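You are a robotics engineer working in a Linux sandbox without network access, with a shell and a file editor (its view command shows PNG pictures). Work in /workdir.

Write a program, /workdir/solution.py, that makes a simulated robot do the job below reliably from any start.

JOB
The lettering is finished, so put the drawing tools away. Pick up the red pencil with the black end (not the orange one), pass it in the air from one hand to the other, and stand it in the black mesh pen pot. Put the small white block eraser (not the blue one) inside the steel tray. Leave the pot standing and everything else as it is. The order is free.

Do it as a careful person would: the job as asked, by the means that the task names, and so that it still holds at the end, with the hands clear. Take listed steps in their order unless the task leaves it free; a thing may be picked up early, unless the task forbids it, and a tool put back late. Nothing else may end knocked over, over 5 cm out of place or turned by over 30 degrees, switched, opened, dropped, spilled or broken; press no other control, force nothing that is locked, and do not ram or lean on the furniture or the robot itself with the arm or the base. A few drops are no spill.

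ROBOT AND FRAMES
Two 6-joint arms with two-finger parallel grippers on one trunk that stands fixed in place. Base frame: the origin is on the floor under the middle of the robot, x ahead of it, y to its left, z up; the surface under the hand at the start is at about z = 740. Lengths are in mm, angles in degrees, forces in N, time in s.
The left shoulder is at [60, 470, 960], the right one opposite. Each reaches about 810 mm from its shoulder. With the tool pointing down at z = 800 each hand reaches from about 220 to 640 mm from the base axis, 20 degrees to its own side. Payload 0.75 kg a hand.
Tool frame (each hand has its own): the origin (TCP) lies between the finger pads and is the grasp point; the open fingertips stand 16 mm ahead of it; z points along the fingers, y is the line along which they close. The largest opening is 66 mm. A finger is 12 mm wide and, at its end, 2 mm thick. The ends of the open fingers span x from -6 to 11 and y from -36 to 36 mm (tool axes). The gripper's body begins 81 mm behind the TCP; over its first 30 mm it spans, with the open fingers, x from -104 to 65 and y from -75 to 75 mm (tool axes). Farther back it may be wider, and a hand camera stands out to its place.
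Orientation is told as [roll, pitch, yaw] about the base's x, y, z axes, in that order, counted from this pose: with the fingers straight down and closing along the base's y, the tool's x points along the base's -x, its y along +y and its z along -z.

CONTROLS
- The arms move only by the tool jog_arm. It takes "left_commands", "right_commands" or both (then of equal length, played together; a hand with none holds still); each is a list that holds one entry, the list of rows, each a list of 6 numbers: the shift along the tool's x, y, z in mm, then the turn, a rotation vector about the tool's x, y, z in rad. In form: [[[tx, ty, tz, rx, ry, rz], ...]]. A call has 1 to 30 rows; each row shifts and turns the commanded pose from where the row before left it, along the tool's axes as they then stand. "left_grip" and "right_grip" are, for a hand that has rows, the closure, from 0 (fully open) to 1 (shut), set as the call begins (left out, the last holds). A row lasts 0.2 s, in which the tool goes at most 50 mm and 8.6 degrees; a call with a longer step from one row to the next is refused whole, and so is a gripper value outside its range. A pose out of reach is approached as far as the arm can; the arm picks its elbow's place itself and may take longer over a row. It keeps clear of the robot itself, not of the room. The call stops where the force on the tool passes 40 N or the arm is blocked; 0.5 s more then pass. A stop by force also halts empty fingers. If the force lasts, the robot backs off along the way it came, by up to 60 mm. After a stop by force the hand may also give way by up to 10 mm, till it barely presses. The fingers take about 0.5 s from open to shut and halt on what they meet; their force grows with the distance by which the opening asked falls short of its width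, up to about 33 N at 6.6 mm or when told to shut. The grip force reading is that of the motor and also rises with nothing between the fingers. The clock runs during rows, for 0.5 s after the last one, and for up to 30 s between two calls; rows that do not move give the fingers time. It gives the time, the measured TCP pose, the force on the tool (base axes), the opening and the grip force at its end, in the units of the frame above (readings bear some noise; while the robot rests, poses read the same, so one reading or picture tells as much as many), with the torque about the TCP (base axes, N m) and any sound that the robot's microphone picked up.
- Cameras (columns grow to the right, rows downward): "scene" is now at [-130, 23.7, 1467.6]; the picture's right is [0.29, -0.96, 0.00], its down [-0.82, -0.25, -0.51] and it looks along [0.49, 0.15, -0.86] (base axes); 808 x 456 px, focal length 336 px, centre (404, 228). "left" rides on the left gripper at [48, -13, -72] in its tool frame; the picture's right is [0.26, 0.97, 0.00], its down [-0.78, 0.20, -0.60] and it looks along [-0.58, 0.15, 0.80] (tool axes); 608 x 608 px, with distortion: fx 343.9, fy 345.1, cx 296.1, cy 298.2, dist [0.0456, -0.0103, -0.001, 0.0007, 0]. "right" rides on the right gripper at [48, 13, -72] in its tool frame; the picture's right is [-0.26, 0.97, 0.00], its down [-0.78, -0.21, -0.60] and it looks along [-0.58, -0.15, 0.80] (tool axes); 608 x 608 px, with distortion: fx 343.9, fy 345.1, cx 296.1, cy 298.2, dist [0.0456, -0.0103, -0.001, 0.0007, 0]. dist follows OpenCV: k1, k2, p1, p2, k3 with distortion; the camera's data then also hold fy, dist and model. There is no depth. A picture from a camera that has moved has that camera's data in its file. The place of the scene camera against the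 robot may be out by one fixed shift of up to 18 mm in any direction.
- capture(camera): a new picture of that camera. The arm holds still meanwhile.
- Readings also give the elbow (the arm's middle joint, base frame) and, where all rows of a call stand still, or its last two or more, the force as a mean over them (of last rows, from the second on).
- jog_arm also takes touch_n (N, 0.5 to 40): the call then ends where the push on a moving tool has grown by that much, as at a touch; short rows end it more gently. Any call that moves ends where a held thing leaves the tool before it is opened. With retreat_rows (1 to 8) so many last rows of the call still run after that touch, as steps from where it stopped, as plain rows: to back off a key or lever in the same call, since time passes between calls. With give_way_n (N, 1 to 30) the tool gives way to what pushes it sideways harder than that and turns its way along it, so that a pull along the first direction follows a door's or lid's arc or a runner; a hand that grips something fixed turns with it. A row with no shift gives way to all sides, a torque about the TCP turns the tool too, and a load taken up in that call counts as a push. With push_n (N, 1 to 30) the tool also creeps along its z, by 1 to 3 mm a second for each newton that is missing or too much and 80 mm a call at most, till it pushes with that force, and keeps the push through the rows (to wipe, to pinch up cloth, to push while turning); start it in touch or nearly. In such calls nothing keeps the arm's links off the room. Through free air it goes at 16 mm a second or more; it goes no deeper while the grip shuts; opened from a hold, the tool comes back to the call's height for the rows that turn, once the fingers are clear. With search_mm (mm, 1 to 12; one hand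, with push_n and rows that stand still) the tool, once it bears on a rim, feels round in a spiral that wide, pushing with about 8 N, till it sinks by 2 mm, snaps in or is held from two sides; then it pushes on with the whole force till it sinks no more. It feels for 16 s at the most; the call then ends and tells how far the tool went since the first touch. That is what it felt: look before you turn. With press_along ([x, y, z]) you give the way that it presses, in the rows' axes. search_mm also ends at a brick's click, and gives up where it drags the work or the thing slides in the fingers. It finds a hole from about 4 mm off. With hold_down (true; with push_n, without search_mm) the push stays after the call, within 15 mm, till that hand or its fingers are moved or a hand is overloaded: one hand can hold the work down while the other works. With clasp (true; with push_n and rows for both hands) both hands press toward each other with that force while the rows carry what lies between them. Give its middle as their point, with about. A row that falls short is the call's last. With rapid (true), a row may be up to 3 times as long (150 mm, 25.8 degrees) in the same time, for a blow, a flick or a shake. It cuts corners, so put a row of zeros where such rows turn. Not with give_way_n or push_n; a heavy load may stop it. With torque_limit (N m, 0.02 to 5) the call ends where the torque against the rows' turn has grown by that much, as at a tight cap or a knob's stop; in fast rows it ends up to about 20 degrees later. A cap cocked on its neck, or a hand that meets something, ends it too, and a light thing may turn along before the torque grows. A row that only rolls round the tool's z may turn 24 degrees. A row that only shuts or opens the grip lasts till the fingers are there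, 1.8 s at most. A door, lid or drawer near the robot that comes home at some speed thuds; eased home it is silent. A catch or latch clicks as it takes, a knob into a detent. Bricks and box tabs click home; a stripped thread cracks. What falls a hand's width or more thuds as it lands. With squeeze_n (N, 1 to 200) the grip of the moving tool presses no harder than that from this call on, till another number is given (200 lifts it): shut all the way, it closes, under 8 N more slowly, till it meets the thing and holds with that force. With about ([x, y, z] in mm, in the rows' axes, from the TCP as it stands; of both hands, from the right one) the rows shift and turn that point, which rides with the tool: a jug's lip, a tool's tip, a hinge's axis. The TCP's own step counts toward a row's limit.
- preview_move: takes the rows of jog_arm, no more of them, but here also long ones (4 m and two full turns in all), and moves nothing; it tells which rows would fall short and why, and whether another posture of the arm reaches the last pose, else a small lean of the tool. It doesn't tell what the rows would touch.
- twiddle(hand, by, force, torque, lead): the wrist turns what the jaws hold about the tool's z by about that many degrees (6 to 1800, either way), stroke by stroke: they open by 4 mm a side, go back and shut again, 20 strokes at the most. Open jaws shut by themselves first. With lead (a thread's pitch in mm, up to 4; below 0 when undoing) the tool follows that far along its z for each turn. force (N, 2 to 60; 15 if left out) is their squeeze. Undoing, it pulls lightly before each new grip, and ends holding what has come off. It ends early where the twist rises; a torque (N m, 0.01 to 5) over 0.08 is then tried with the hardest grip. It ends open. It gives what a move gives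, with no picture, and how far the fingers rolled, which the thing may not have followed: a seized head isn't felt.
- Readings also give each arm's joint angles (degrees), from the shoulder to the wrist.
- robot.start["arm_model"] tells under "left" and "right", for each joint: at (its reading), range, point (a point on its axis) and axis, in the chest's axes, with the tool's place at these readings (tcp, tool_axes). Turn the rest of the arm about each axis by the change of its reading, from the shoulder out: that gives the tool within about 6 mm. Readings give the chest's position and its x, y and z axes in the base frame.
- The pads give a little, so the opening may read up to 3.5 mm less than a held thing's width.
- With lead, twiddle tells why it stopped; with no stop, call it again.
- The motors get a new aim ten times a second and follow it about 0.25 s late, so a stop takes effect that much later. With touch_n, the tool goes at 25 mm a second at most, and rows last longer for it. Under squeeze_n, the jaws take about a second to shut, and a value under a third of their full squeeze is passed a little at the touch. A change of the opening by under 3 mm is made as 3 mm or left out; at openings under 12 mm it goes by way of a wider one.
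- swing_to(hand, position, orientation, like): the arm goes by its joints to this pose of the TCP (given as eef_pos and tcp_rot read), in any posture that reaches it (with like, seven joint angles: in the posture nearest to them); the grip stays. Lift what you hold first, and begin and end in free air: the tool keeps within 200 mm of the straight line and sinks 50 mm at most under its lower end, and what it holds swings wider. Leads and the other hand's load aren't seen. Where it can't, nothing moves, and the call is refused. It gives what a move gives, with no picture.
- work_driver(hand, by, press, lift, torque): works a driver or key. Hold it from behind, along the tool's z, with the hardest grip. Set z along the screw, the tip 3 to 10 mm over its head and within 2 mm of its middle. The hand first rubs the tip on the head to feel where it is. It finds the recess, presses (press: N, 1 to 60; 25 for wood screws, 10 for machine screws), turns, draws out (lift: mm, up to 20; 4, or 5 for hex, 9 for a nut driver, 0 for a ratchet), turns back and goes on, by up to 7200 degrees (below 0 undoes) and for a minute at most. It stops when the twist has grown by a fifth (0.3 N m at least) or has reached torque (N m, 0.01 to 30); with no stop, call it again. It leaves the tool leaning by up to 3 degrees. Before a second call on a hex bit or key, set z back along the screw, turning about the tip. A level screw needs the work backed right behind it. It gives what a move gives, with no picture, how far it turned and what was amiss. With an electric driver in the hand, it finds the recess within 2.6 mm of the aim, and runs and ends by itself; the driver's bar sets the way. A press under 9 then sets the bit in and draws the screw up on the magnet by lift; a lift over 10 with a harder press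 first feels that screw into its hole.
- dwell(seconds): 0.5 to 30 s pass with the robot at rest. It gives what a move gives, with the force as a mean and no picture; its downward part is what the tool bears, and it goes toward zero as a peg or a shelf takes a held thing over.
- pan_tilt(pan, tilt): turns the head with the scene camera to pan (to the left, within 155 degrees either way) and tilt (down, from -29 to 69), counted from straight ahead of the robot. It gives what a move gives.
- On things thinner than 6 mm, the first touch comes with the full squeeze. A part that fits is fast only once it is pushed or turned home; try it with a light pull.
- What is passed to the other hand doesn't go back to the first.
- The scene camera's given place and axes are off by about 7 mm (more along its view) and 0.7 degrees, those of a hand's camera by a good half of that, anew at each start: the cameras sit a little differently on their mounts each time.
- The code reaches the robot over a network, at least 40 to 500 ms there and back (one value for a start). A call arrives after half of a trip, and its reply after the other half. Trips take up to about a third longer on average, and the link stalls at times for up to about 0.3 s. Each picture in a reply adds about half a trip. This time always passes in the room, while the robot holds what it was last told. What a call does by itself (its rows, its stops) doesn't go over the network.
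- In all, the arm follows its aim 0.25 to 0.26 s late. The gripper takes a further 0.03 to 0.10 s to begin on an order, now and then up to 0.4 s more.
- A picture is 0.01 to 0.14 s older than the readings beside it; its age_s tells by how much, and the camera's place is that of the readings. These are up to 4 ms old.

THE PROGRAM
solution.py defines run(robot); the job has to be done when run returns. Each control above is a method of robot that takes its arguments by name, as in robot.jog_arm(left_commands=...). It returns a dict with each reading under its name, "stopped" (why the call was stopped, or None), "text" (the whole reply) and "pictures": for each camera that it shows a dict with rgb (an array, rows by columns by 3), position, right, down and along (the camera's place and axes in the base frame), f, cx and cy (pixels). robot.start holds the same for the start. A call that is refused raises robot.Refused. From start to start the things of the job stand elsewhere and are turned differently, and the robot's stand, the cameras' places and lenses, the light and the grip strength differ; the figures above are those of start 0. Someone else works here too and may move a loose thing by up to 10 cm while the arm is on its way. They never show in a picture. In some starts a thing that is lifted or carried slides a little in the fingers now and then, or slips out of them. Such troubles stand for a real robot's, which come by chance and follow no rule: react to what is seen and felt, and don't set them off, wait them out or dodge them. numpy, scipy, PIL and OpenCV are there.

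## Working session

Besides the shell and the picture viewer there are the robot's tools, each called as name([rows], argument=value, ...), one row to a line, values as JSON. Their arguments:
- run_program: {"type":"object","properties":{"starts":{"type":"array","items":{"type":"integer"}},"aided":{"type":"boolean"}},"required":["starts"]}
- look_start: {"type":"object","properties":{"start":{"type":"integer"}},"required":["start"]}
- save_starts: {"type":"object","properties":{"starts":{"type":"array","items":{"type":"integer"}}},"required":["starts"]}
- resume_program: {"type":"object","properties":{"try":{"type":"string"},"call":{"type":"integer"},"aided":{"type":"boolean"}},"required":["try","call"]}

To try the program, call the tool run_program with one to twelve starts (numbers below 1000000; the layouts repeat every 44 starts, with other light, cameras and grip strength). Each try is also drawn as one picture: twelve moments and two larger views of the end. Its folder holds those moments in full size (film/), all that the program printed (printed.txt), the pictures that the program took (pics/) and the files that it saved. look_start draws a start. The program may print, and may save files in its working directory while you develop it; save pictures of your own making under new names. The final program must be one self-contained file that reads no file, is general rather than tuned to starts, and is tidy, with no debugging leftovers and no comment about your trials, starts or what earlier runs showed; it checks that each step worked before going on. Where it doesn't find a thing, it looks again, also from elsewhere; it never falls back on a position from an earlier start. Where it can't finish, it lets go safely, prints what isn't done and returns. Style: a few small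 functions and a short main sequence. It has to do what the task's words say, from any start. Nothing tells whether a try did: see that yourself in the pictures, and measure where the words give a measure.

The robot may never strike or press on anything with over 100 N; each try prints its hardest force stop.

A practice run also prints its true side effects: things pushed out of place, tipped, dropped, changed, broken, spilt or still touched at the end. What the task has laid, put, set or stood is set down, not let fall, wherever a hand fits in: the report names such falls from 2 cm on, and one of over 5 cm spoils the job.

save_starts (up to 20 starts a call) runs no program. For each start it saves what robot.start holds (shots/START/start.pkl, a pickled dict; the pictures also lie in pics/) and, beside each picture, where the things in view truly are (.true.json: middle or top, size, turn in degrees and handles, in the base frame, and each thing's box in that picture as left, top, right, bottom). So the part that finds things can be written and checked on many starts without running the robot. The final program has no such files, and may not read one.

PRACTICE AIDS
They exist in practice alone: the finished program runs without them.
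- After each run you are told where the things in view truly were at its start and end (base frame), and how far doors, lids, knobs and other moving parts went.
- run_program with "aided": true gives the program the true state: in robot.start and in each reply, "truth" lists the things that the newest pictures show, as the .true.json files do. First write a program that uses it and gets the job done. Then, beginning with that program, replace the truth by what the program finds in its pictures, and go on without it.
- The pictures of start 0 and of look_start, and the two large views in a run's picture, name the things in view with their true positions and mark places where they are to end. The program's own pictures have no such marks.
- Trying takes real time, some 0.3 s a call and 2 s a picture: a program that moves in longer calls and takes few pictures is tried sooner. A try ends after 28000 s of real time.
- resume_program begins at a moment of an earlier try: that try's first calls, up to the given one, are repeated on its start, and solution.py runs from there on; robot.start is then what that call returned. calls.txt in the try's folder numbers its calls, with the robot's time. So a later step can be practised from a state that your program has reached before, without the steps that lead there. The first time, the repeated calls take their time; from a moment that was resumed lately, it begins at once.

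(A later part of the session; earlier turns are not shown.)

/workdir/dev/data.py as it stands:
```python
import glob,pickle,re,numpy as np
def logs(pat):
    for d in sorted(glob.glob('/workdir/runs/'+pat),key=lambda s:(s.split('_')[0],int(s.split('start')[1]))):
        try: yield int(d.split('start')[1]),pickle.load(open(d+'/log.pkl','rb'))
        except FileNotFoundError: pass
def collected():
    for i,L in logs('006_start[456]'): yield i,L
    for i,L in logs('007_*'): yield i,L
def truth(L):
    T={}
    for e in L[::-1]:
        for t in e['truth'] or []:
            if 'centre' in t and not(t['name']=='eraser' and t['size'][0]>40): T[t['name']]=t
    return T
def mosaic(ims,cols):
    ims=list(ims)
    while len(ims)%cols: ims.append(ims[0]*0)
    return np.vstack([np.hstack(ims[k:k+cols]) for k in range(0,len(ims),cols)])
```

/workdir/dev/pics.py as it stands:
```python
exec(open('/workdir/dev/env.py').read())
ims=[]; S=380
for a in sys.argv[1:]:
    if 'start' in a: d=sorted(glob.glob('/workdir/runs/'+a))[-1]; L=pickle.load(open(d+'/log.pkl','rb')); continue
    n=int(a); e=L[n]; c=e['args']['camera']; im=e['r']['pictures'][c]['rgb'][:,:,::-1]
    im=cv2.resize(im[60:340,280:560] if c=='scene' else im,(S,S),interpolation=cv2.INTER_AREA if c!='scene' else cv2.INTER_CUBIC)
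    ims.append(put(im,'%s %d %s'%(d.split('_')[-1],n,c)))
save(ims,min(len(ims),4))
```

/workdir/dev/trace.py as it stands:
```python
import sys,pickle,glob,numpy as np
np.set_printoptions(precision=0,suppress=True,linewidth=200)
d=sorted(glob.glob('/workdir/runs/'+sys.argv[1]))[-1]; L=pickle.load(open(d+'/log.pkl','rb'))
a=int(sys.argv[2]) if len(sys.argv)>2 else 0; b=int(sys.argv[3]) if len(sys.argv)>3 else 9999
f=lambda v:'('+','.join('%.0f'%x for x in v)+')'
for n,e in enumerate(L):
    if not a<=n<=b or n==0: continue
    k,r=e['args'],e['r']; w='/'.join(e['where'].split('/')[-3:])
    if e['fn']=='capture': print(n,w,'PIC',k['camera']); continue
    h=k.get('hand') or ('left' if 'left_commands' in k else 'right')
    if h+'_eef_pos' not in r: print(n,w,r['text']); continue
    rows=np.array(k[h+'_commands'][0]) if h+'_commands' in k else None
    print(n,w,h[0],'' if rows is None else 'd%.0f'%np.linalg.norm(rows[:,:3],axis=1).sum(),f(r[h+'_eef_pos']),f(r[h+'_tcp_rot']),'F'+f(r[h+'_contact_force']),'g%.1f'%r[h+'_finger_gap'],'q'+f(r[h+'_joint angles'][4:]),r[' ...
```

run_program(starts=[357,358,360,362,364,366,367,369,372,375,376,385])

```text
start 357: the program ran to its end; ended at 168 s after 104 calls; force stops 1, the hardest at 40 N; side effects: none; picture: runs/031_start357/film.png
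truly, at the start (base frame, mm): HB pencil middle [630.0, -225.0, 744.0], turned 84.0 degrees; pen pot top [305.0, -51.0, 744.0], turned -6.0 degrees; eraser middle [493.0, -53.0, 745.0], turned 111.0 degrees; steel tray top [360.0, 253.0, 744.0], turned -166.0 degrees; pen pot middle [305.0, -51.0, 789.0], turned -6.0 degrees; steel tray middle [360.0, 253.0, 753.0], turned -166.0 degrees; pot sharpener middle [426.0, 267.0, 760.0], turned -135.0 degrees; paper ball middle [403.0, -332.0, 757.0]; ruler middle [505.0, 315.0, 764.0], turned -112.0 degrees; sponge middle [304.0, -417.0, 756.0]
truly, at the end (base frame, mm): HB pencil middle [299.0, -38.0, 814.0], turned 120.0 degrees; pen pot top [306.0, -51.0, 744.0], turned -6.0 degrees; eraser middle [340.0, 248.0, 749.0], turned 126.0 degrees; steel tray top [359.0, 252.0, 744.0], turned -166.0 degrees; sponge middle [304.0, -417.0, 756.0]; paper ball middle [276.0, -516.0, 755.0]; paper ball middle [403.0, -332.0, 757.0]; steel tray middle [359.0, 252.0, 753.0], turned -166.0 degrees; pot sharpener middle [426.0, 266.0, 760.0], turned -135.0 degrees; practice sheet middle [487.0, -459.0, 740.0], its own corners [[509.0, -332.0, 740.0], [361.0, -481.0, 740.0], [465.0, -585.0, 740.0], [614.0, -437.0, 740.0]], 100% lying open; ruler middle [505.0, 315.0, 764.0], turned -111.0 degrees; shavings drawer middle [379.0, -675.0, 763.0], slid to 0.0 (shut 0.0, open 46.0); sharpener crank middle [337.0, -724.0, 801.0], turned to 0.0 degrees (shut 0.0, open 360.0); pen pot middle [306.0, -51.0, 789.0], turned -6.0 degrees; 2B pencil middle [622.0, -509.0, 744.0], turned -131.0 degrees; 4B pencil middle [649.0, -522.0, 744.0], turned -137.0 degrees
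truly, parts that move: shavings drawer slides from 0 (shut) to 46 (open) mm: 0 at the start, 0 to 0 on the way, 0 at the end; sharpener crank turns from 0 (shut) to 360 (open) degrees: 0 at the start, 0 to 0 on the way, 0 at the end

start 358: the program ran to its end; ended at 185 s after 98 calls; force stops 0; side effects: eraser was dropped, not set down; eraser was let fall 15 cm into its place; picture: runs/031_start358/film.png
truly, at the start (base frame, mm): HB pencil middle [578.0, -168.0, 744.0], turned -71.0 degrees; pen pot top [409.0, -43.0, 744.0], turned 104.0 degrees; eraser middle [495.0, -10.0, 745.0], turned 158.0 degrees; steel tray top [360.0, 253.0, 744.0], turned -166.0 degrees; pen pot middle [409.0, -43.0, 789.0], turned 104.0 degrees; pot sharpener middle [426.0, 267.0, 760.0], turned -135.0 degrees; steel tray middle [360.0, 253.0, 753.0], turned -166.0 degrees; ruler middle [505.0, 315.0, 764.0], turned -112.0 degrees; paper ball middle [403.0, -332.0, 757.0]; sponge middle [304.0, -417.0, 756.0]; practice sheet middle [487.0, -459.0, 740.0], its own corners [[509.0, -332.0, 740.0], [361.0, -481.0, 740.0], [465.0, -585.0, 740.0], [614.0, -437.0, 740.0]], 100% lying open; paper ball middle [276.0, -516.0, 755.0]
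truly, at the end (base frame, mm): HB pencil middle [404.0, -46.0, 830.0], turned 12.0 degrees; pen pot top [409.0, -43.0, 744.0], turned 104.0 degrees; eraser middle [346.0, 205.0, 749.0], turned -129.0 degrees; steel tray top [360.0, 253.0, 744.0], turned -166.0 degrees; sponge middle [304.0, -417.0, 756.0]; paper ball middle [276.0, -516.0, 755.0]; paper ball middle [403.0, -332.0, 757.0]; steel tray middle [360.0, 253.0, 753.0], turned -166.0 degrees; pot sharpener middle [426.0, 267.0, 760.0], turned -135.0 degrees; practice sheet middle [487.0, -459.0, 740.0], its own corners [[509.0, -332.0, 740.0], [361.0, -481.0, 740.0], [465.0, -585.0, 740.0], [614.0, -437.0, 740.0]], 100% lying open; ruler middle [505.0, 315.0, 764.0], turned -112.0 degrees; shavings drawer middle [379.0, -675.0, 763.0], slid to 0.0 (shut 0.0, open 46.0); sharpener crank middle [337.0, -724.0, 801.0], turned to 0.0 degrees (shut 0.0, open 360.0); 2B pencil middle [622.0, -509.0, 744.0], turned -131.0 degrees; 4B pencil middle [649.0, -522.0, 744.0], turned -137.0 degrees; pen pot middle [409.0, -43.0, 789.0], turned 104.0 degrees
truly, parts that move: shavings drawer slides from 0 (shut) to 46 (open) mm: 0 at the start, 0 to 0 on the way, 0 at the end; sharpener crank turns from 0 (shut) to 360 (open) degrees: 0 at the start, 0 to 0 on the way, 0 at the end
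Setback: the left arm was stopped (left hand): the held thing left the tool; the commanded pose is now the measured one

start 360: the program ran to its end; ended at 179 s after 100 calls; force stops 0; side effects: none; picture: runs/031_start360/film.png
truly, at the start (base frame, mm): HB pencil middle [589.0, -197.0, 744.0], turned -68.0 degrees; pen pot top [345.0, -65.0, 744.0], turned -23.0 degrees; eraser middle [565.0, 98.0, 745.0], turned -91.0 degrees; steel tray top [360.0, 253.0, 744.0], turned -166.0 degrees; pot sharpener middle [426.0, 267.0, 760.0], turned -135.0 degrees; pen pot middle [345.0, -65.0, 789.0], turned -23.0 degrees; steel tray middle [360.0, 253.0, 753.0], turned -166.0 degrees; ruler middle [505.0, 315.0, 764.0], turned -112.0 degrees; paper ball middle [403.0, -332.0, 757.0]; sponge middle [304.0, -417.0, 756.0]
truly, at the end (base frame, mm): HB pencil middle [336.0, -56.0, 814.0], turned 126.0 degrees; pen pot top [346.0, -67.0, 744.0], turned -23.0 degrees; eraser middle [341.0, 256.0, 749.0], turned -42.0 degrees; steel tray top [360.0, 253.0, 744.0], turned -166.0 degrees; sponge middle [304.0, -417.0, 756.0]; paper ball middle [276.0, -516.0, 755.0]; paper ball middle [403.0, -332.0, 757.0]; steel tray middle [360.0, 253.0, 753.0], turned -166.0 degrees; pot sharpener middle [426.0, 267.0, 760.0], turned -135.0 degrees; practice sheet middle [487.0, -459.0, 740.0], its own corners [[509.0, -332.0, 740.0], [361.0, -481.0, 740.0], [465.0, -585.0, 740.0], [614.0, -437.0, 740.0]], 100% lying open; ruler middle [505.0, 315.0, 764.0], turned -111.0 degrees; shavings drawer middle [379.0, -675.0, 763.0], slid to 0.0 (shut 0.0, open 46.0); sharpener crank middle [337.0, -724.0, 801.0], turned to 0.0 degrees (shut 0.0, open 360.0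); pen pot middle [346.0, -67.0, 789.0], turned -23.0 degrees; 2B pencil middle [622.0, -509.0, 744.0], turned -131.0 degrees; 4B pencil middle [649.0, -522.0, 744.0], turned -137.0 degrees
truly, parts that move: shavings drawer slides from 0 (shut) to 46 (open) mm: 0 at the start, 0 to 0 on the way, 0 at the end; sharpener crank turns from 0 (shut) to 360 (open) degrees: 0 at the start, 0 to 0 on the way, 0 at the end

start 362: the program ran to its end; ended at 210 s after 128 calls; force stops 0; side effects: none; picture: runs/031_start362/film.png
truly, at the start (base frame, mm): HB pencil middle [612.0, -245.0, 744.0], turned -73.0 degrees; pen pot top [322.0, -62.0, 744.0], turned 88.0 degrees; eraser middle [536.0, -44.0, 745.0], turned 42.0 degrees; steel tray top [360.0, 253.0, 744.0], turned -166.0 degrees; pen pot middle [322.0, -62.0, 789.0], turned 88.0 degrees; pot sharpener middle [426.0, 267.0, 760.0], turned -135.0 degrees; steel tray middle [360.0, 253.0, 753.0], turned -166.0 degrees; paper ball middle [403.0, -332.0, 757.0]; ruler middle [505.0, 315.0, 764.0], turned -112.0 degrees; sponge middle [304.0, -417.0, 756.0]; practice sheet middle [487.0, -459.0, 740.0], its own corners [[509.0, -332.0, 740.0], [361.0, -481.0, 740.0], [465.0, -585.0, 740.0], [614.0, -437.0, 740.0]], 100% lying open; paper ball middle [277.0, -516.0, 755.0]
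truly, at the end (base frame, mm): HB pencil middle [321.0, -62.0, 830.0], turned -15.0 degrees; eraser middle [359.0, 255.0, 749.0], turned 144.0 degrees; steel tray top [360.0, 253.0, 744.0], turned -166.0 degrees; sponge middle [304.0, -417.0, 756.0]; paper ball middle [277.0, -516.0, 755.0]; paper ball middle [403.0, -332.0, 757.0]; steel tray middle [360.0, 253.0, 753.0], turned -166.0 degrees; pot sharpener middle [426.0, 267.0, 760.0], turned -135.0 degrees; practice sheet middle [487.0, -459.0, 740.0], its own corners [[509.0, -332.0, 740.0], [361.0, -481.0, 740.0], [465.0, -585.0, 740.0], [614.0, -437.0, 740.0]], 100% lying open; ruler middle [505.0, 315.0, 764.0], turned -111.0 degrees; shavings drawer middle [379.0, -675.0, 763.0], slid to 0.0 (shut 0.0, open 46.0); sharpener crank middle [337.0, -724.0, 801.0], turned to 0.0 degrees (shut 0.0, open 360.0); pen pot middle [323.0, -62.0, 789.0], turned 88.0 degrees; 2B pencil middle [622.0, -509.0, 744.0], turned -131.0 degrees; 4B pencil middle [649.0, -522.0, 744.0], turned -137.0 degrees
truly, parts that move: shavings drawer slides from 0 (shut) to 46 (open) mm: 0 at the start, 0 to 0 on the way, 0 at the end; sharpener crank turns from 0 (shut) to 360 (open) degrees: 0 at the start, 0 to 0 on the way, 0 at the end

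start 364: the program ran to its end; ended at 225 s after 133 calls; force stops 0; side effects: none; picture: runs/031_start364/film.png
truly, at the start (base frame, mm): HB pencil middle [562.0, -211.0, 744.0], turned 22.0 degrees; pen pot top [302.0, -29.0, 744.0], turned 148.0 degrees; eraser middle [561.0, -73.0, 745.0], turned 152.0 degrees; steel tray top [360.0, 253.0, 744.0], turned -166.0 degrees; pen pot middle [302.0, -29.0, 789.0], turned 148.0 degrees; steel tray middle [360.0, 253.0, 753.0], turned -166.0 degrees; pot sharpener middle [426.0, 267.0, 760.0], turned -135.0 degrees; ruler middle [505.0, 315.0, 764.0], turned -112.0 degrees; paper ball middle [403.0, -332.0, 757.0]; sponge middle [304.0, -417.0, 756.0]
truly, at the end (base frame, mm): HB pencil middle [308.0, -42.0, 814.0], turned -57.0 degrees; eraser middle [357.0, 246.0, 749.0], turned 144.0 degrees; steel tray top [360.0, 253.0, 744.0], turned -166.0 degrees; sponge middle [304.0, -417.0, 756.0]; paper ball middle [277.0, -516.0, 755.0]; paper ball middle [403.0, -332.0, 757.0]; steel tray middle [360.0, 253.0, 753.0], turned -166.0 degrees; pot sharpener middle [426.0, 267.0, 760.0], turned -135.0 degrees; practice sheet middle [487.0, -459.0, 740.0], its own corners [[509.0, -332.0, 740.0], [361.0, -481.0, 740.0], [465.0, -585.0, 740.0], [614.0, -437.0, 740.0]], 100% lying open; ruler middle [505.0, 315.0, 764.0], turned -111.0 degrees; shavings drawer middle [379.0, -675.0, 763.0], slid to 0.0 (shut 0.0, open 46.0); sharpener crank middle [337.0, -724.0, 801.0], turned to 0.0 degrees (shut 0.0, open 360.0); 2B pencil middle [622.0, -509.0, 744.0], turned -131.0 degrees; pen pot middle [302.0, -29.0, 789.0], turned 148.0 degrees; 4B pencil middle [649.0, -522.0, 744.0], turned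 -137.0 degrees
truly, parts that move: shavings drawer slides from 0 (shut) to 46 (open) mm: 0 at the start, 0 to 0 on the way, 0 at the end; sharpener crank turns from 0 (shut) to 360 (open) degrees: 0 at the start, 0 to 0 on the way, 0 at the end

start 366: the program ran to its end; ended at 1097 s after 730 calls; force stops 0; side effects: none; picture: runs/031_start366/film.png
truly, at the start (base frame, mm): HB pencil middle [563.0, -213.0, 744.0], turned 163.0 degrees; pen pot top [376.0, -86.0, 744.0], turned 100.0 degrees; eraser middle [473.0, 12.0, 745.0], turned 165.0 degrees; steel tray top [395.0, 288.0, 744.0], turned -166.0 degrees; pen pot middle [376.0, -86.0, 789.0], turned 100.0 degrees; paper ball middle [438.0, -296.0, 757.0]; sponge middle [339.0, -382.0, 756.0]; steel tray middle [395.0, 288.0, 753.0], turned -166.0 degrees; pot sharpener middle [462.0, 302.0, 760.0], turned -135.0 degrees; practice sheet middle [523.0, -424.0, 740.0], its own corners [[544.0, -297.0, 740.0], [396.0, -445.0, 740.0], [501.0, -550.0, 740.0], [649.0, -402.0, 740.0]], 100% lying open; paper ball middle [312.0, -481.0, 755.0]; ruler middle [540.0, 350.0, 764.0], turned -112.0 degrees
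truly, at the end (base frame, mm): HB pencil middle [537.0, -108.0, 744.0], turned -113.0 degrees; pen pot top [376.0, -86.0, 744.0], turned 100.0 degrees; eraser middle [385.0, 299.0, 749.0], turned 157.0 degrees; steel tray top [395.0, 288.0, 744.0], turned -166.0 degrees; sponge middle [339.0, -382.0, 756.0]; paper ball middle [312.0, -481.0, 755.0]; steel tray middle [395.0, 288.0, 753.0], turned -166.0 degrees; paper ball middle [438.0, -296.0, 757.0]; pot sharpener middle [462.0, 302.0, 760.0], turned -135.0 degrees; sharpener crank middle [372.0, -688.0, 801.0], turned to 0.0 degrees (shut 0.0, open 360.0); shavings drawer middle [414.0, -639.0, 763.0], slid to 0.0 (shut 0.0, open 46.0); practice sheet middle [523.0, -424.0, 740.0], its own corners [[544.0, -297.0, 740.0], [396.0, -445.0, 740.0], [501.0, -550.0, 740.0], [649.0, -402.0, 740.0]], 100% lying open; ruler middle [540.0, 350.0, 764.0], turned -111.0 degrees; pen pot middle [376.0, -86.0, 789.0], turned 100.0 degrees; 2B pencil middle [657.0, -474.0, 744.0], turned -131.0 degrees
truly, parts that move: sharpener crank turns from 0 (shut) to 360 (open) degrees: 0 at the start, 0 to 0 on the way, 0 at the end; shavings drawer slides from 0 (shut) to 46 (open) mm: 0 at the start, 0 to 0 on the way, 0 at the end
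Setback: the left hand gets no hold on the pencil
Setback: the left hand gets no hold on the pencil
Setback: the left hand gets no hold on the pencil
Setback: the left hand gets no hold on the pencil
Setback: the left hand gets no hold on the pencil
Setback: the left hand gets no hold on the pencil
Setback: the left hand gets no hold on the pencil
Setback: the left hand gets no hold on the pencil
Setback: the left hand gets no hold on the pencil
Setback: the left hand gets no hold on the pencil
Not done: the pencil is not seen in the pot

start 367: the program ran to its end; ended at 204 s after 126 calls; force stops 0; side effects: none; picture: runs/031_start367/film.png
truly, at the start (base frame, mm): HB pencil middle [515.0, -264.0, 744.0], turned 138.0 degrees; eraser middle [514.0, -70.0, 745.0], turned 149.0 degrees; steel tray top [360.0, 253.0, 744.0], turned -166.0 degrees; paper ball middle [403.0, -332.0, 757.0]; pen pot middle [334.0, -69.0, 789.0], turned 9.0 degrees; sponge middle [304.0, -417.0, 756.0]; steel tray middle [360.0, 253.0, 753.0], turned -166.0 degrees; pot sharpener middle [426.0, 267.0, 760.0], turned -135.0 degrees; practice sheet middle [487.0, -459.0, 740.0], its own corners [[509.0, -332.0, 740.0], [361.0, -481.0, 740.0], [465.0, -585.0, 740.0], [614.0, -437.0, 740.0]], 100% lying open; paper ball middle [276.0, -516.0, 755.0]; ruler middle [505.0, 315.0, 764.0], turned -112.0 degrees; 2B pencil middle [622.0, -509.0, 744.0], turned -131.0 degrees
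truly, at the end (base frame, mm): HB pencil middle [334.0, -71.0, 830.0], turned 33.0 degrees; eraser middle [346.0, 238.0, 749.0], turned 139.0 degrees; steel tray top [360.0, 253.0, 744.0], turned -166.0 degrees; sponge middle [304.0, -417.0, 756.0]; paper ball middle [276.0, -516.0, 755.0]; paper ball middle [403.0, -332.0, 757.0]; steel tray middle [360.0, 253.0, 753.0], turned -166.0 degrees; pot sharpener middle [426.0, 267.0, 760.0], turned -135.0 degrees; practice sheet middle [487.0, -459.0, 740.0], its own corners [[509.0, -332.0, 740.0], [361.0, -481.0, 740.0], [465.0, -585.0, 740.0], [614.0, -437.0, 740.0]], 100% lying open; ruler middle [505.0, 315.0, 764.0], turned -111.0 degrees; shavings drawer middle [379.0, -675.0, 763.0], slid to 0.0 (shut 0.0, open 46.0); sharpener crank middle [337.0, -724.0, 801.0], turned to 0.0 degrees (shut 0.0, open 360.0); pen pot middle [334.0, -69.0, 789.0], turned 9.0 degrees; 2B pencil middle [622.0, -509.0, 744.0], turned -131.0 degrees; 4B pencil middle [649.0, -522.0, 744.0], turned -137.0 degrees
truly, parts that move: shavings drawer slides from 0 (shut) to 46 (open) mm: 0 at the start, 0 to 0 on the way, 0 at the end; sharpener crank turns from 0 (shut) to 360 (open) degrees: 0 at the start, 0 to 0 on the way, 0 at the end

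start 369: the program ran to its end; ended at 160 s after 102 calls; force stops 0; side effects: none; picture: runs/031_start369/film.png
truly, at the start (base frame, mm): HB pencil middle [602.0, -225.0, 744.0], turned 74.0 degrees; pen pot top [449.0, -105.0, 744.0], turned -61.0 degrees; eraser middle [542.0, 86.0, 745.0], turned -38.0 degrees; steel tray top [395.0, 288.0, 744.0], turned -166.0 degrees; pen pot middle [449.0, -105.0, 789.0], turned -61.0 degrees; steel tray middle [395.0, 288.0, 753.0], turned -166.0 degrees; pot sharpener middle [462.0, 302.0, 760.0], turned -135.0 degrees; paper ball middle [438.0, -296.0, 757.0]; sponge middle [339.0, -382.0, 756.0]; ruler middle [540.0, 350.0, 764.0], turned -112.0 degrees
truly, at the end (base frame, mm): HB pencil middle [447.0, -91.0, 814.0], turned 102.0 degrees; pen pot top [449.0, -105.0, 744.0], turned -61.0 degrees; eraser middle [382.0, 293.0, 749.0], turned -28.0 degrees; steel tray top [395.0, 288.0, 744.0], turned -166.0 degrees; sponge middle [339.0, -382.0, 756.0]; paper ball middle [312.0, -481.0, 755.0]; steel tray middle [395.0, 288.0, 753.0], turned -166.0 degrees; paper ball middle [438.0, -296.0, 757.0]; pot sharpener middle [462.0, 302.0, 760.0], turned -135.0 degrees; sharpener crank middle [372.0, -688.0, 801.0], turned to 0.0 degrees (shut 0.0, open 360.0); shavings drawer middle [414.0, -639.0, 763.0], slid to 0.0 (shut 0.0, open 46.0); practice sheet middle [523.0, -424.0, 740.0], its own corners [[544.0, -297.0, 740.0], [396.0, -445.0, 740.0], [501.0, -550.0, 740.0], [649.0, -402.0, 740.0]], 100% lying open; ruler middle [540.0, 350.0, 764.0], turned -111.0 degrees; pen pot middle [449.0, -105.0, 789.0], turned -61.0 degrees; 2B pencil middle [657.0, -474.0, 744.0], turned -131.0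 degrees
truly, parts that move: sharpener crank turns from 0 (shut) to 360 (open) degrees: 0 at the start, 0 to 0 on the way, 0 at the end; shavings drawer slides from 0 (shut) to 46 (open) mm: 0 at the start, 0 to 0 on the way, 0 at the end

start 372: the program ran to its end; ended at 185 s after 97 calls; force stops 0; side effects: none; picture: runs/031_start372/film.png
truly, at the start (base frame, mm): HB pencil middle [509.0, -221.0, 744.0], turned -130.0 degrees; pen pot top [364.0, -63.0, 744.0], turned 108.0 degrees; eraser middle [456.0, 60.0, 745.0], turned 167.0 degrees; steel tray top [360.0, 253.0, 744.0], turned -166.0 degrees; pen pot middle [364.0, -63.0, 789.0], turned 108.0 degrees; paper ball middle [403.0, -332.0, 757.0]; steel tray middle [360.0, 253.0, 753.0], turned -166.0 degrees; pot sharpener middle [426.0, 267.0, 760.0], turned -135.0 degrees; sponge middle [304.0, -417.0, 756.0]; ruler middle [505.0, 315.0, 764.0], turned -112.0 degrees; practice sheet middle [487.0, -459.0, 740.0], its own corners [[509.0, -332.0, 740.0], [361.0, -481.0, 740.0], [465.0, -585.0, 740.0], [614.0, -437.0, 740.0]], 100% lying open; paper ball middle [276.0, -516.0, 755.0]
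truly, at the end (base frame, mm): HB pencil middle [357.0, -48.0, 817.0], turned -61.0 degrees; eraser middle [349.0, 241.0, 749.0], turned 141.0 degrees; steel tray top [360.0, 253.0, 744.0], turned -166.0 degrees; sponge middle [304.0, -417.0, 756.0]; paper ball middle [276.0, -516.0, 755.0]; paper ball middle [403.0, -332.0, 757.0]; steel tray middle [360.0, 253.0, 753.0], turned -166.0 degrees; pot sharpener middle [426.0, 267.0, 760.0], turned -135.0 degrees; practice sheet middle [487.0, -459.0, 740.0], its own corners [[509.0, -332.0, 740.0], [361.0, -481.0, 740.0], [465.0, -585.0, 740.0], [614.0, -437.0, 740.0]], 100% lying open; ruler middle [505.0, 315.0, 764.0], turned -111.0 degrees; shavings drawer middle [379.0, -675.0, 763.0], slid to 0.0 (shut 0.0, open 46.0); sharpener crank middle [337.0, -724.0, 801.0], turned to 0.0 degrees (shut 0.0, open 360.0); pen pot middle [364.0, -63.0, 789.0], turned 108.0 degrees; 2B pencil middle [622.0, -509.0, 744.0], turned -131.0 degrees; 4B pencil middle [649.0, -522.0, 744.0], turned -137.0 degrees
truly, parts that move: shavings drawer slides from 0 (shut) to 46 (open) mm: 0 at the start, 0 to 0 on the way, 0 at the end; sharpener crank turns from 0 (shut) to 360 (open) degrees: 0 at the start, 0 to 0 on the way, 0 at the end

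start 375: the program ran to its end; ended at 158 s after 98 calls; force stops 0; side effects: none; picture: runs/031_start375/film.png
truly, at the start (base frame, mm): HB pencil middle [522.0, -215.0, 744.0], turned -144.0 degrees; pen pot top [305.0, -20.0, 744.0], turned -34.0 degrees; eraser middle [392.0, 13.0, 745.0], turned -83.0 degrees; steel tray top [395.0, 288.0, 744.0], turned -166.0 degrees; pen pot middle [305.0, -20.0, 789.0], turned -34.0 degrees; steel tray middle [395.0, 288.0, 753.0], turned -166.0 degrees; paper ball middle [438.0, -296.0, 757.0]; pot sharpener middle [462.0, 302.0, 760.0], turned -135.0 degrees; sponge middle [339.0, -382.0, 756.0]; ruler middle [540.0, 350.0, 764.0], turned -112.0 degrees; paper ball middle [312.0, -481.0, 755.0]; practice sheet middle [523.0, -424.0, 740.0], its own corners [[544.0, -297.0, 740.0], [396.0, -445.0, 740.0], [501.0, -550.0, 740.0], [649.0, -402.0, 740.0]], 100% lying open
truly, at the end (base frame, mm): HB pencil middle [314.0, -23.0, 830.0], turned -170.0 degrees; eraser middle [370.0, 297.0, 749.0], turned -27.0 degrees; steel tray top [395.0, 288.0, 744.0], turned -166.0 degrees; paper ball middle [312.0, -481.0, 755.0]; sponge middle [339.0, -382.0, 756.0]; steel tray middle [395.0, 288.0, 753.0], turned -166.0 degrees; paper ball middle [438.0, -296.0, 757.0]; pot sharpener middle [462.0, 302.0, 760.0], turned -135.0 degrees; sharpener crank middle [372.0, -688.0, 801.0], turned to 0.0 degrees (shut 0.0, open 360.0); shavings drawer middle [414.0, -639.0, 763.0], slid to 0.0 (shut 0.0, open 46.0); practice sheet middle [523.0, -424.0, 740.0], its own corners [[544.0, -297.0, 740.0], [396.0, -445.0, 740.0], [501.0, -550.0, 740.0], [649.0, -402.0, 740.0]], 100% lying open; ruler middle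 [540.0, 350.0, 764.0], turned -111.0 degrees; 2B pencil middle [657.0, -474.0, 744.0], turned -131.0 degrees; pen pot middle [306.0, -20.0, 789.0], turned -34.0 degrees
truly, parts that move: sharpener crank turns from 0 (shut) to 360 (open) degrees: 0 at the start, 0 to 0 on the way, 0 at the end; shavings drawer slides from 0 (shut) to 46 (open) mm: 0 at the start, 0 to 0 on the way, 0 at the end

start 376: the program ran to its end; ended at 146 s after 98 calls; force stops 0; side effects: none; picture: runs/031_start376/film.png
truly, at the start (base frame, mm): HB pencil middle [447.0, -227.0, 744.0], turned 41.0 degrees; pen pot top [352.0, -37.0, 744.0], turned 53.0 degrees; eraser middle [539.0, 79.0, 745.0], turned 60.0 degrees; steel tray top [395.0, 289.0, 744.0], turned -166.0 degrees; pen pot middle [352.0, -37.0, 789.0], turned 53.0 degrees; steel tray middle [395.0, 289.0, 753.0], turned -166.0 degrees; pot sharpener middle [462.0, 302.0, 760.0], turned -135.0 degrees; ruler middle [540.0, 350.0, 764.0], turned -112.0 degrees; paper ball middle [438.0, -296.0, 757.0]; sponge middle [339.0, -382.0, 756.0]
truly, at the end (base frame, mm): HB pencil middle [358.0, -50.0, 814.0], turned -49.0 degrees; eraser middle [377.0, 290.0, 749.0], turned 66.0 degrees; steel tray top [395.0, 289.0, 744.0], turned -166.0 degrees; paper ball middle [312.0, -480.0, 755.0]; sponge middle [339.0, -382.0, 756.0]; steel tray middle [395.0, 289.0, 753.0], turned -166.0 degrees; paper ball middle [438.0, -296.0, 757.0]; pot sharpener middle [462.0, 302.0, 760.0], turned -135.0 degrees; sharpener crank middle [373.0, -688.0, 801.0], turned to 0.0 degrees (shut 0.0, open 360.0); shavings drawer middle [415.0, -639.0, 763.0], slid to 0.0 (shut 0.0, open 46.0); practice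 sheet middle [523.0, -423.0, 740.0], its own corners [[545.0, -297.0, 740.0], [396.0, -445.0, 740.0], [501.0, -550.0, 740.0], [649.0, -402.0, 740.0]], 100% lying open; ruler middle [540.0, 350.0, 764.0], turned -111.0 degrees; pen pot middle [352.0, -37.0, 789.0], turned 53.0 degrees; 2B pencil middle [658.0, -474.0, 744.0], turned -131.0 degrees
truly, parts that move: sharpener crank turns from 0 (shut) to 360 (open) degrees: 0 at the start, 0 to 0 on the way, 0 at the end; shavings drawer slides from 0 (shut) to 46 (open) mm: 0 at the start, 0 to 0 on the way, 0 at the end

start 385: the program ran to its end; ended at 222 s after 128 calls; force stops 0; side effects: none; picture: runs/031_start385/film.png
truly, at the start (base frame, mm): HB pencil middle [495.0, -146.0, 744.0], turned -61.0 degrees; pen pot top [320.0, -60.0, 744.0], turned 166.0 degrees; eraser middle [530.0, -80.0, 745.0], turned 98.0 degrees; steel tray top [360.0, 253.0, 744.0], turned -166.0 degrees; pen pot middle [320.0, -60.0, 789.0], turned 166.0 degrees; pot sharpener middle [426.0, 267.0, 760.0], turned -135.0 degrees; steel tray middle [360.0, 253.0, 753.0], turned -166.0 degrees; ruler middle [505.0, 315.0, 764.0], turned -112.0 degrees; paper ball middle [403.0, -332.0, 757.0]; sponge middle [304.0, -417.0, 756.0]; practice sheet middle [487.0, -459.0, 740.0], its own corners [[509.0, -332.0, 740.0], [361.0, -481.0, 740.0], [465.0, -585.0, 740.0], [614.0, -437.0, 740.0]], 100% lying open; paper ball middle [276.0, -516.0, 755.0]
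truly, at the end (base frame, mm): HB pencil middle [317.0, -44.0, 817.0], turned -97.0 degrees; eraser middle [351.0, 247.0, 749.0], turned 148.0 degrees; steel tray top [360.0, 253.0, 744.0], turned -166.0 degrees; sponge middle [304.0, -417.0, 756.0]; paper ball middle [276.0, -516.0, 755.0]; paper ball middle [403.0, -332.0, 757.0]; steel tray middle [360.0, 253.0, 753.0], turned -166.0 degrees; pot sharpener middle [426.0, 267.0, 760.0], turned -135.0 degrees; practice sheet middle [487.0, -459.0, 740.0], its own corners [[509.0, -332.0, 740.0], [361.0, -481.0, 740.0], [465.0, -585.0, 740.0], [614.0, -437.0, 740.0]], 100% lying open; ruler middle [505.0, 315.0, 764.0], turned -111.0 degrees; shavings drawer middle [379.0, -675.0, 763.0], slid to 0.0 (shut 0.0, open 46.0); sharpener crank middle [337.0, -724.0, 801.0], turned to 0.0 degrees (shut 0.0, open 360.0); pen pot middle [320.0, -61.0, 789.0], turned 166.0 degrees; 2B pencil middle [622.0, -509.0, 744.0], turned -131.0 degrees; 4B pencil middle [649.0, -522.0, 744.0], turned -137.0 degrees
truly, parts that move: shavings drawer slides from 0 (shut) to 46 (open) mm: 0 at the start, 0 to 0 on the way, 0 at the end; sharpener crank turns from 0 (shut) to 360 (open) degrees: 0 at the start, 0 to 0 on the way, 0 at the end
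```

```bash
cd /workdir; python3 dev/trace.py 031_start358 6 26 | cut -c1-150; python3 dev/trace.py 031_start366 54 102 | cut -c1-150; python3 dev/trace.py 031_start366 | grep "take_top/grip" | awk '{printf "%s ",$8} END{print ""}'; python3 dev/sum.py 031_start357 | cut -c1-400
```

```text
6 fetch/look_over/look PIC left
7 fetch/match_cameras/head_picture PIC scene
8 pick_up/travel/swing l  (479,17,935) (-11,31,67) F(-20,16,-3) g66.0 q(29,66,101) 
9 fetch/pick_up/grip l d0 (480,17,935) (-11,31,67) F(-20,16,-4) g57.1 q(29,66,101) 
10 reach/move/jog l d119 (498,0,819) (-11,32,67) F(-21,16,3) g57.1 q(33,55,94) 
11 pick_up/steer/look PIC left
12 reach/move/jog l d38 (498,-2,789) (-13,32,66) F(5,-4,5) g57.1 q(35,50,91) 
13 pick_up/steer/look PIC left
14 reach/move/jog l d13 (490,-6,778) (-12,32,66) F(4,-4,4) g57.1 q(35,50,91) 
15 fetch/pick_up/touch_down l d0 (488,-5,755) (-12,32,67) F(-16,15,9) g57.5 q(36,48,89) 
16 fetch/pick_up/touch_down l d0 (489,-5,755) (-12,32,67) F(-15,14,11) g57.5 q(36,48,89) 
17 fetch/pick_up/grip l d0 (488,-5,753) (-12,32,67) F(-20,19,9) g36.0 q(36,48,89) 
18 fetch/pick_up/touch_down l d0 (488,-5,753) (-12,32,67) F(-15,15,11) g36.0 q(36,48,89) 
19 fetch/pick_up/touch_down l d0 (489,-5,753) (-12,32,67) F(-8,8,11) g36.4 q(36,48,89) 
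20 fetch/pick_up/grip l d0 (489,-6,753) (-12,32,67) F(-19,16,10) g29.6 q(36,48,89) 
21 rise/move/jog l d193 (470,9,910) (-9,31,68) F(-1,2,-8) g29.6 q(29,63,101) 
22 lay_in_tray/travel/swing l  (349,252,933) (-0,2,-37) F(-2,2,-1) g0.0 q(0,69,-0) stopped (left hand): the held thing left the tool; the commanded po
23 park/let_go/grip l d0 (349,251,933) (-0,2,-37) F(-1,0,1) g25.8 q(0,69,-0) 
24 rise/move/jog l d47 (348,251,969) (-0,4,-37) F(-1,-0,-8) g25.8 q(0,77,-0) 
25 park/park/grip l d0 (348,252,971) (-0,4,-37) F(-1,0,-9) g66.0 q(0,77,-0) 
26 park/travel/swing l  (281,419,976) (0,2,-10) F(12,-4,4) g66.0 q(0,75,3) 
54 turn_upright/travel/swing r  (468,-102,972) (1,-29,89) F(-18,-11,-5) g6.1 q(26,66,-64) 
55 reach/move/jog r d107 (502,-0,964) (2,-84,88) F(-16,-10,4) g6.1 q(100,60,-120) 
56 travel/move/jog l d155 (362,297,941) (0,0,-30) F(-11,7,-3) g66.1 q(-0,67,0) 
57 take_top/travel/swing l  (536,196,1153) (177,-86,153) F(2,0,6) g66.1 q(1,-27,-1) 
58 travel/move/jog l d106 (500,154,1058) (-4,-85,-86) F(-16,4,1) g66.1 q(-89,-74,66) 
59 take_top/locate_top/jog l d59 (470,131,1021) (9,-85,-99) F(4,0,5) g66.1 q(-84,-72,56) 
60 take_top/locate_top/jog l d11 (477,129,1011) (-4,-84,-86) F(-14,6,2) g66.1 q(-84,-71,56) 
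61 locate_top/sight_top/look PIC left
62 take_top/locate_top/jog l d47 (523,126,1014) (-3,-84,-87) F(-18,4,2) g66.1 q(-87,-72,63) 
63 locate_top/sight_top/look PIC left
64 take_top/locate_top/jog l d96 (479,44,997) (-11,-84,-80) F(17,-8,-4) g66.1 q(-80,-63,59) 
65 take_top/locate_top/jog l d18 (484,41,1008) (-6,-84,-84) F(-1,2,-9) g66.1 q(-81,-63,61) 
66 locate_top/sight_top/look PIC left
67 take_top/locate_top/jog l d48 (528,45,1037) (21,-85,-110) F(-18,8,0) g66.1 q(-85,-64,68) 
68 locate_top/sight_top/look PIC left
69 reach/move/jog l d27 (515,29,1026) (5,-85,-95) F(5,-1,3) g66.1 q(-85,-62,68) 
70 take_top/sight_top/look PIC left
71 reach/move/jog l d36 (510,-6,1021) (-3,-84,-87) F(-18,12,2) g66.1 q(-84,-58,71) 
72 reach/move/jog l d4 (513,-9,1025) (0,-84,-90) F(-20,10,1) g66.1 q(-85,-58,72) 
73 hand_over/take_top/grip l d0 (512,-10,1026) (5,-84,-96) F(-15,8,2) g0.0 q(-85,-58,72) 
74 hand_over/take_top/grip l d0 (512,-10,1025) (5,-84,-95) F(-16,8,1) g29.9 q(-85,-58,72) 
75 reach/move/jog l d12 (515,-19,1024) (-2,-85,-88) F(-19,12,0) g29.9 q(-85,-57,73) 
76 reach/move/jog l d3 (513,-22,1024) (-1,-85,-89) F(-9,7,3) g29.9 q(-85,-57,73) 
77 hand_over/take_top/grip l d0 (513,-22,1024) (-1,-85,-89) F(-7,6,3) g0.0 q(-85,-57,73) 
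78 hand_over/take_top/grip l d0 (513,-22,1024) (-2,-85,-88) F(-12,8,3) g29.9 q(-85,-57,73) 
79 reach/move/jog l d13 (513,-33,1020) (-4,-84,-86) F(-19,13,0) g29.9 q(-86,-56,74) 
80 hand_over/take_top/grip l d0 (514,-33,1019) (-2,-84,-88) F(-18,14,1) g0.0 q(-86,-56,74) 
81 hand_over/take_top/grip l d0 (514,-34,1019) (0,-84,-90) F(-16,13,1) g29.9 q(-86,-56,74) 
82 reach/move/jog l d15 (512,-48,1021) (-2,-84,-88) F(-19,15,1) g29.9 q(-86,-54,76) 
83 hand_over/take_top/grip l d0 (512,-48,1020) (-0,-84,-90) F(-18,15,2) g0.0 q(-86,-54,76) 
84 hand_over/take_top/grip l d0 (512,-49,1020) (0,-84,-90) F(-14,10,2) g29.9 q(-86,-54,76) 
85 back_off/move/jog l d93 (515,36,1022) (-18,-84,-72) F(20,-12,-5) g29.9 q(-85,-62,70) 
86 park/park/grip l d0 (515,38,1022) (-18,-84,-72) F(19,-12,-5) g66.1 q(-85,-63,70) 
87 travel/move/jog l d209 (533,197,1164) (177,-84,153) F(15,-6,-0) g66.1 q(-0,-28,-0) 
88 park/travel/swing l  (363,295,939) (0,0,-30) F(-3,1,1) g66.1 q(-0,67,0) 
89 park/travel/swing l  (282,419,975) (0,1,-10) F(12,-4,1) g66.1 q(-0,74,3) 
90 rise/move/jog r d77 (502,2,1016) (20,-83,71) F(-1,-1,-7) g6.1 q(95,59,-109) 
91 park/travel/swing r  (282,-419,976) (0,1,10) F(12,4,2) g6.1 q(0,74,2) 
92 attempt/<lambda>/survey r  (281,-419,976) (0,1,10) F(9,2,1) g6.1 q(0,75,3) 
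93 <lambda>/survey/head_picture PIC scene
94 lay_down/travel/swing r  (501,-142,937) (0,-7,36) F(-20,-14,-4) g6.1 q(0,78,0) 
95 reach/move/jog r d155 (529,-120,786) (0,-8,37) F(-14,-9,4) g6.1 q(0,62,-0) 
96 lay_down/set_down/touch_down r d0 (532,-118,760) (-0,-8,37) F(-11,-8,8) g6.1 q(0,59,-0) 
97 lay_down/set_down/touch_down r d0 (532,-117,760) (-0,-8,37) F(-15,-12,7) g6.1 q(0,59,-0) 
98 set_down/let_go/grip r d0 (532,-117,760) (-0,-8,37) F(12,8,-1) g18.0 q(-0,59,-0) 
99 rise/move/jog r d225 (495,-145,950) (-0,-6,37) F(-2,-2,-9) g18.0 q(0,81,-0) 
100 park/park/grip r d0 (496,-145,953) (-0,-6,37) F(10,7,-3) g66.1 q(0,81,-0) 
101 park/travel/swing r  (280,-419,976) (-0,1,10) F(12,4,4) g66.1 q(0,75,3) 
102 <lambda>/survey/survey r  (280,-419,975) (-0,1,10) F(11,3,3) g66.1 q(0,75,3) 
g0.0 g29.9 g0.0 g29.9 g0.0 g29.9 g0.0 g29.9 g0.0 g29.9 g0.0 g29.9 g0.0 g29.9 g0.0 g29.9 g0.0 g29.9 g0.0 g29.9 g0.0 g29.9 g0.0 g29.9 g0.0 g29.9 g0.0 g29.9 g0.0 g29.9 g0.0 g29.9 g0.0 g29.9 g0.0 g29.9 g0.0 g29.9 g0.0 g29.9 g0.0 g29.9 g0.0 g29.9 g0.0 g29.9 g0.0 g29.9 g0.0 g29.9 g0.0 g29.9 g0.0 g29.9 g0.0 g29.9 g0.0 g29.9 g0.0 g29.9 g0.0 g29.9 g0.0 g29.9 g0.0 g29.9 g0.0 g29.9 g0.0 g29.9 g0.0 g29.9 g0.0 g29.9 g0.0 g29.9 g0.0 g29.9 g0.0 g29.9 
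357 19 z763; l17.7; 27 z759; 47 z756; 48 STOP stopped in row 1 (right hand): the force on the tool passed its limit at 40 N (the reading; 51 z756; r7.1; l4.2; aim; aim; 93 z880
```

```bash
cd /workdir && python3 dev/pics.py 031_start366 61 63 66 68 70; cat dev/top_rows.py | head -30
```

```text
exec(open('/workdir/dev/env.py').read())
A=[]
for pat in sys.argv[1:]:
  for i,L in logs(pat):
    rows=[]
    for n,e in enumerate(L):
        if e['fn']=='capture' and 'sight_top' in e['where'] and len(rows)<5:
            im=e['r']['pictures'][e['args']['camera']]['rgb'].astype(float); r,g,b=np.moveaxis(im,-1,0)
            m=cv2.morphologyEx(((r-g-1.2*abs(g-b))>30).astype(np.uint8),cv2.MORPH_OPEN,np.ones((5,5)))
            k,lab,st,_=cv2.connectedComponentsWithStats(m)
            rows.append(0 if k<2 else int(sum(st[1+st[1:,4].argmax()][[1,3]])))
    if len(rows)==5 and rows[0]: A.append(rows)
A=np.array(A); print(len(A)); print(np.percentile(A,[0,10,50,90,100],axis=0))
```

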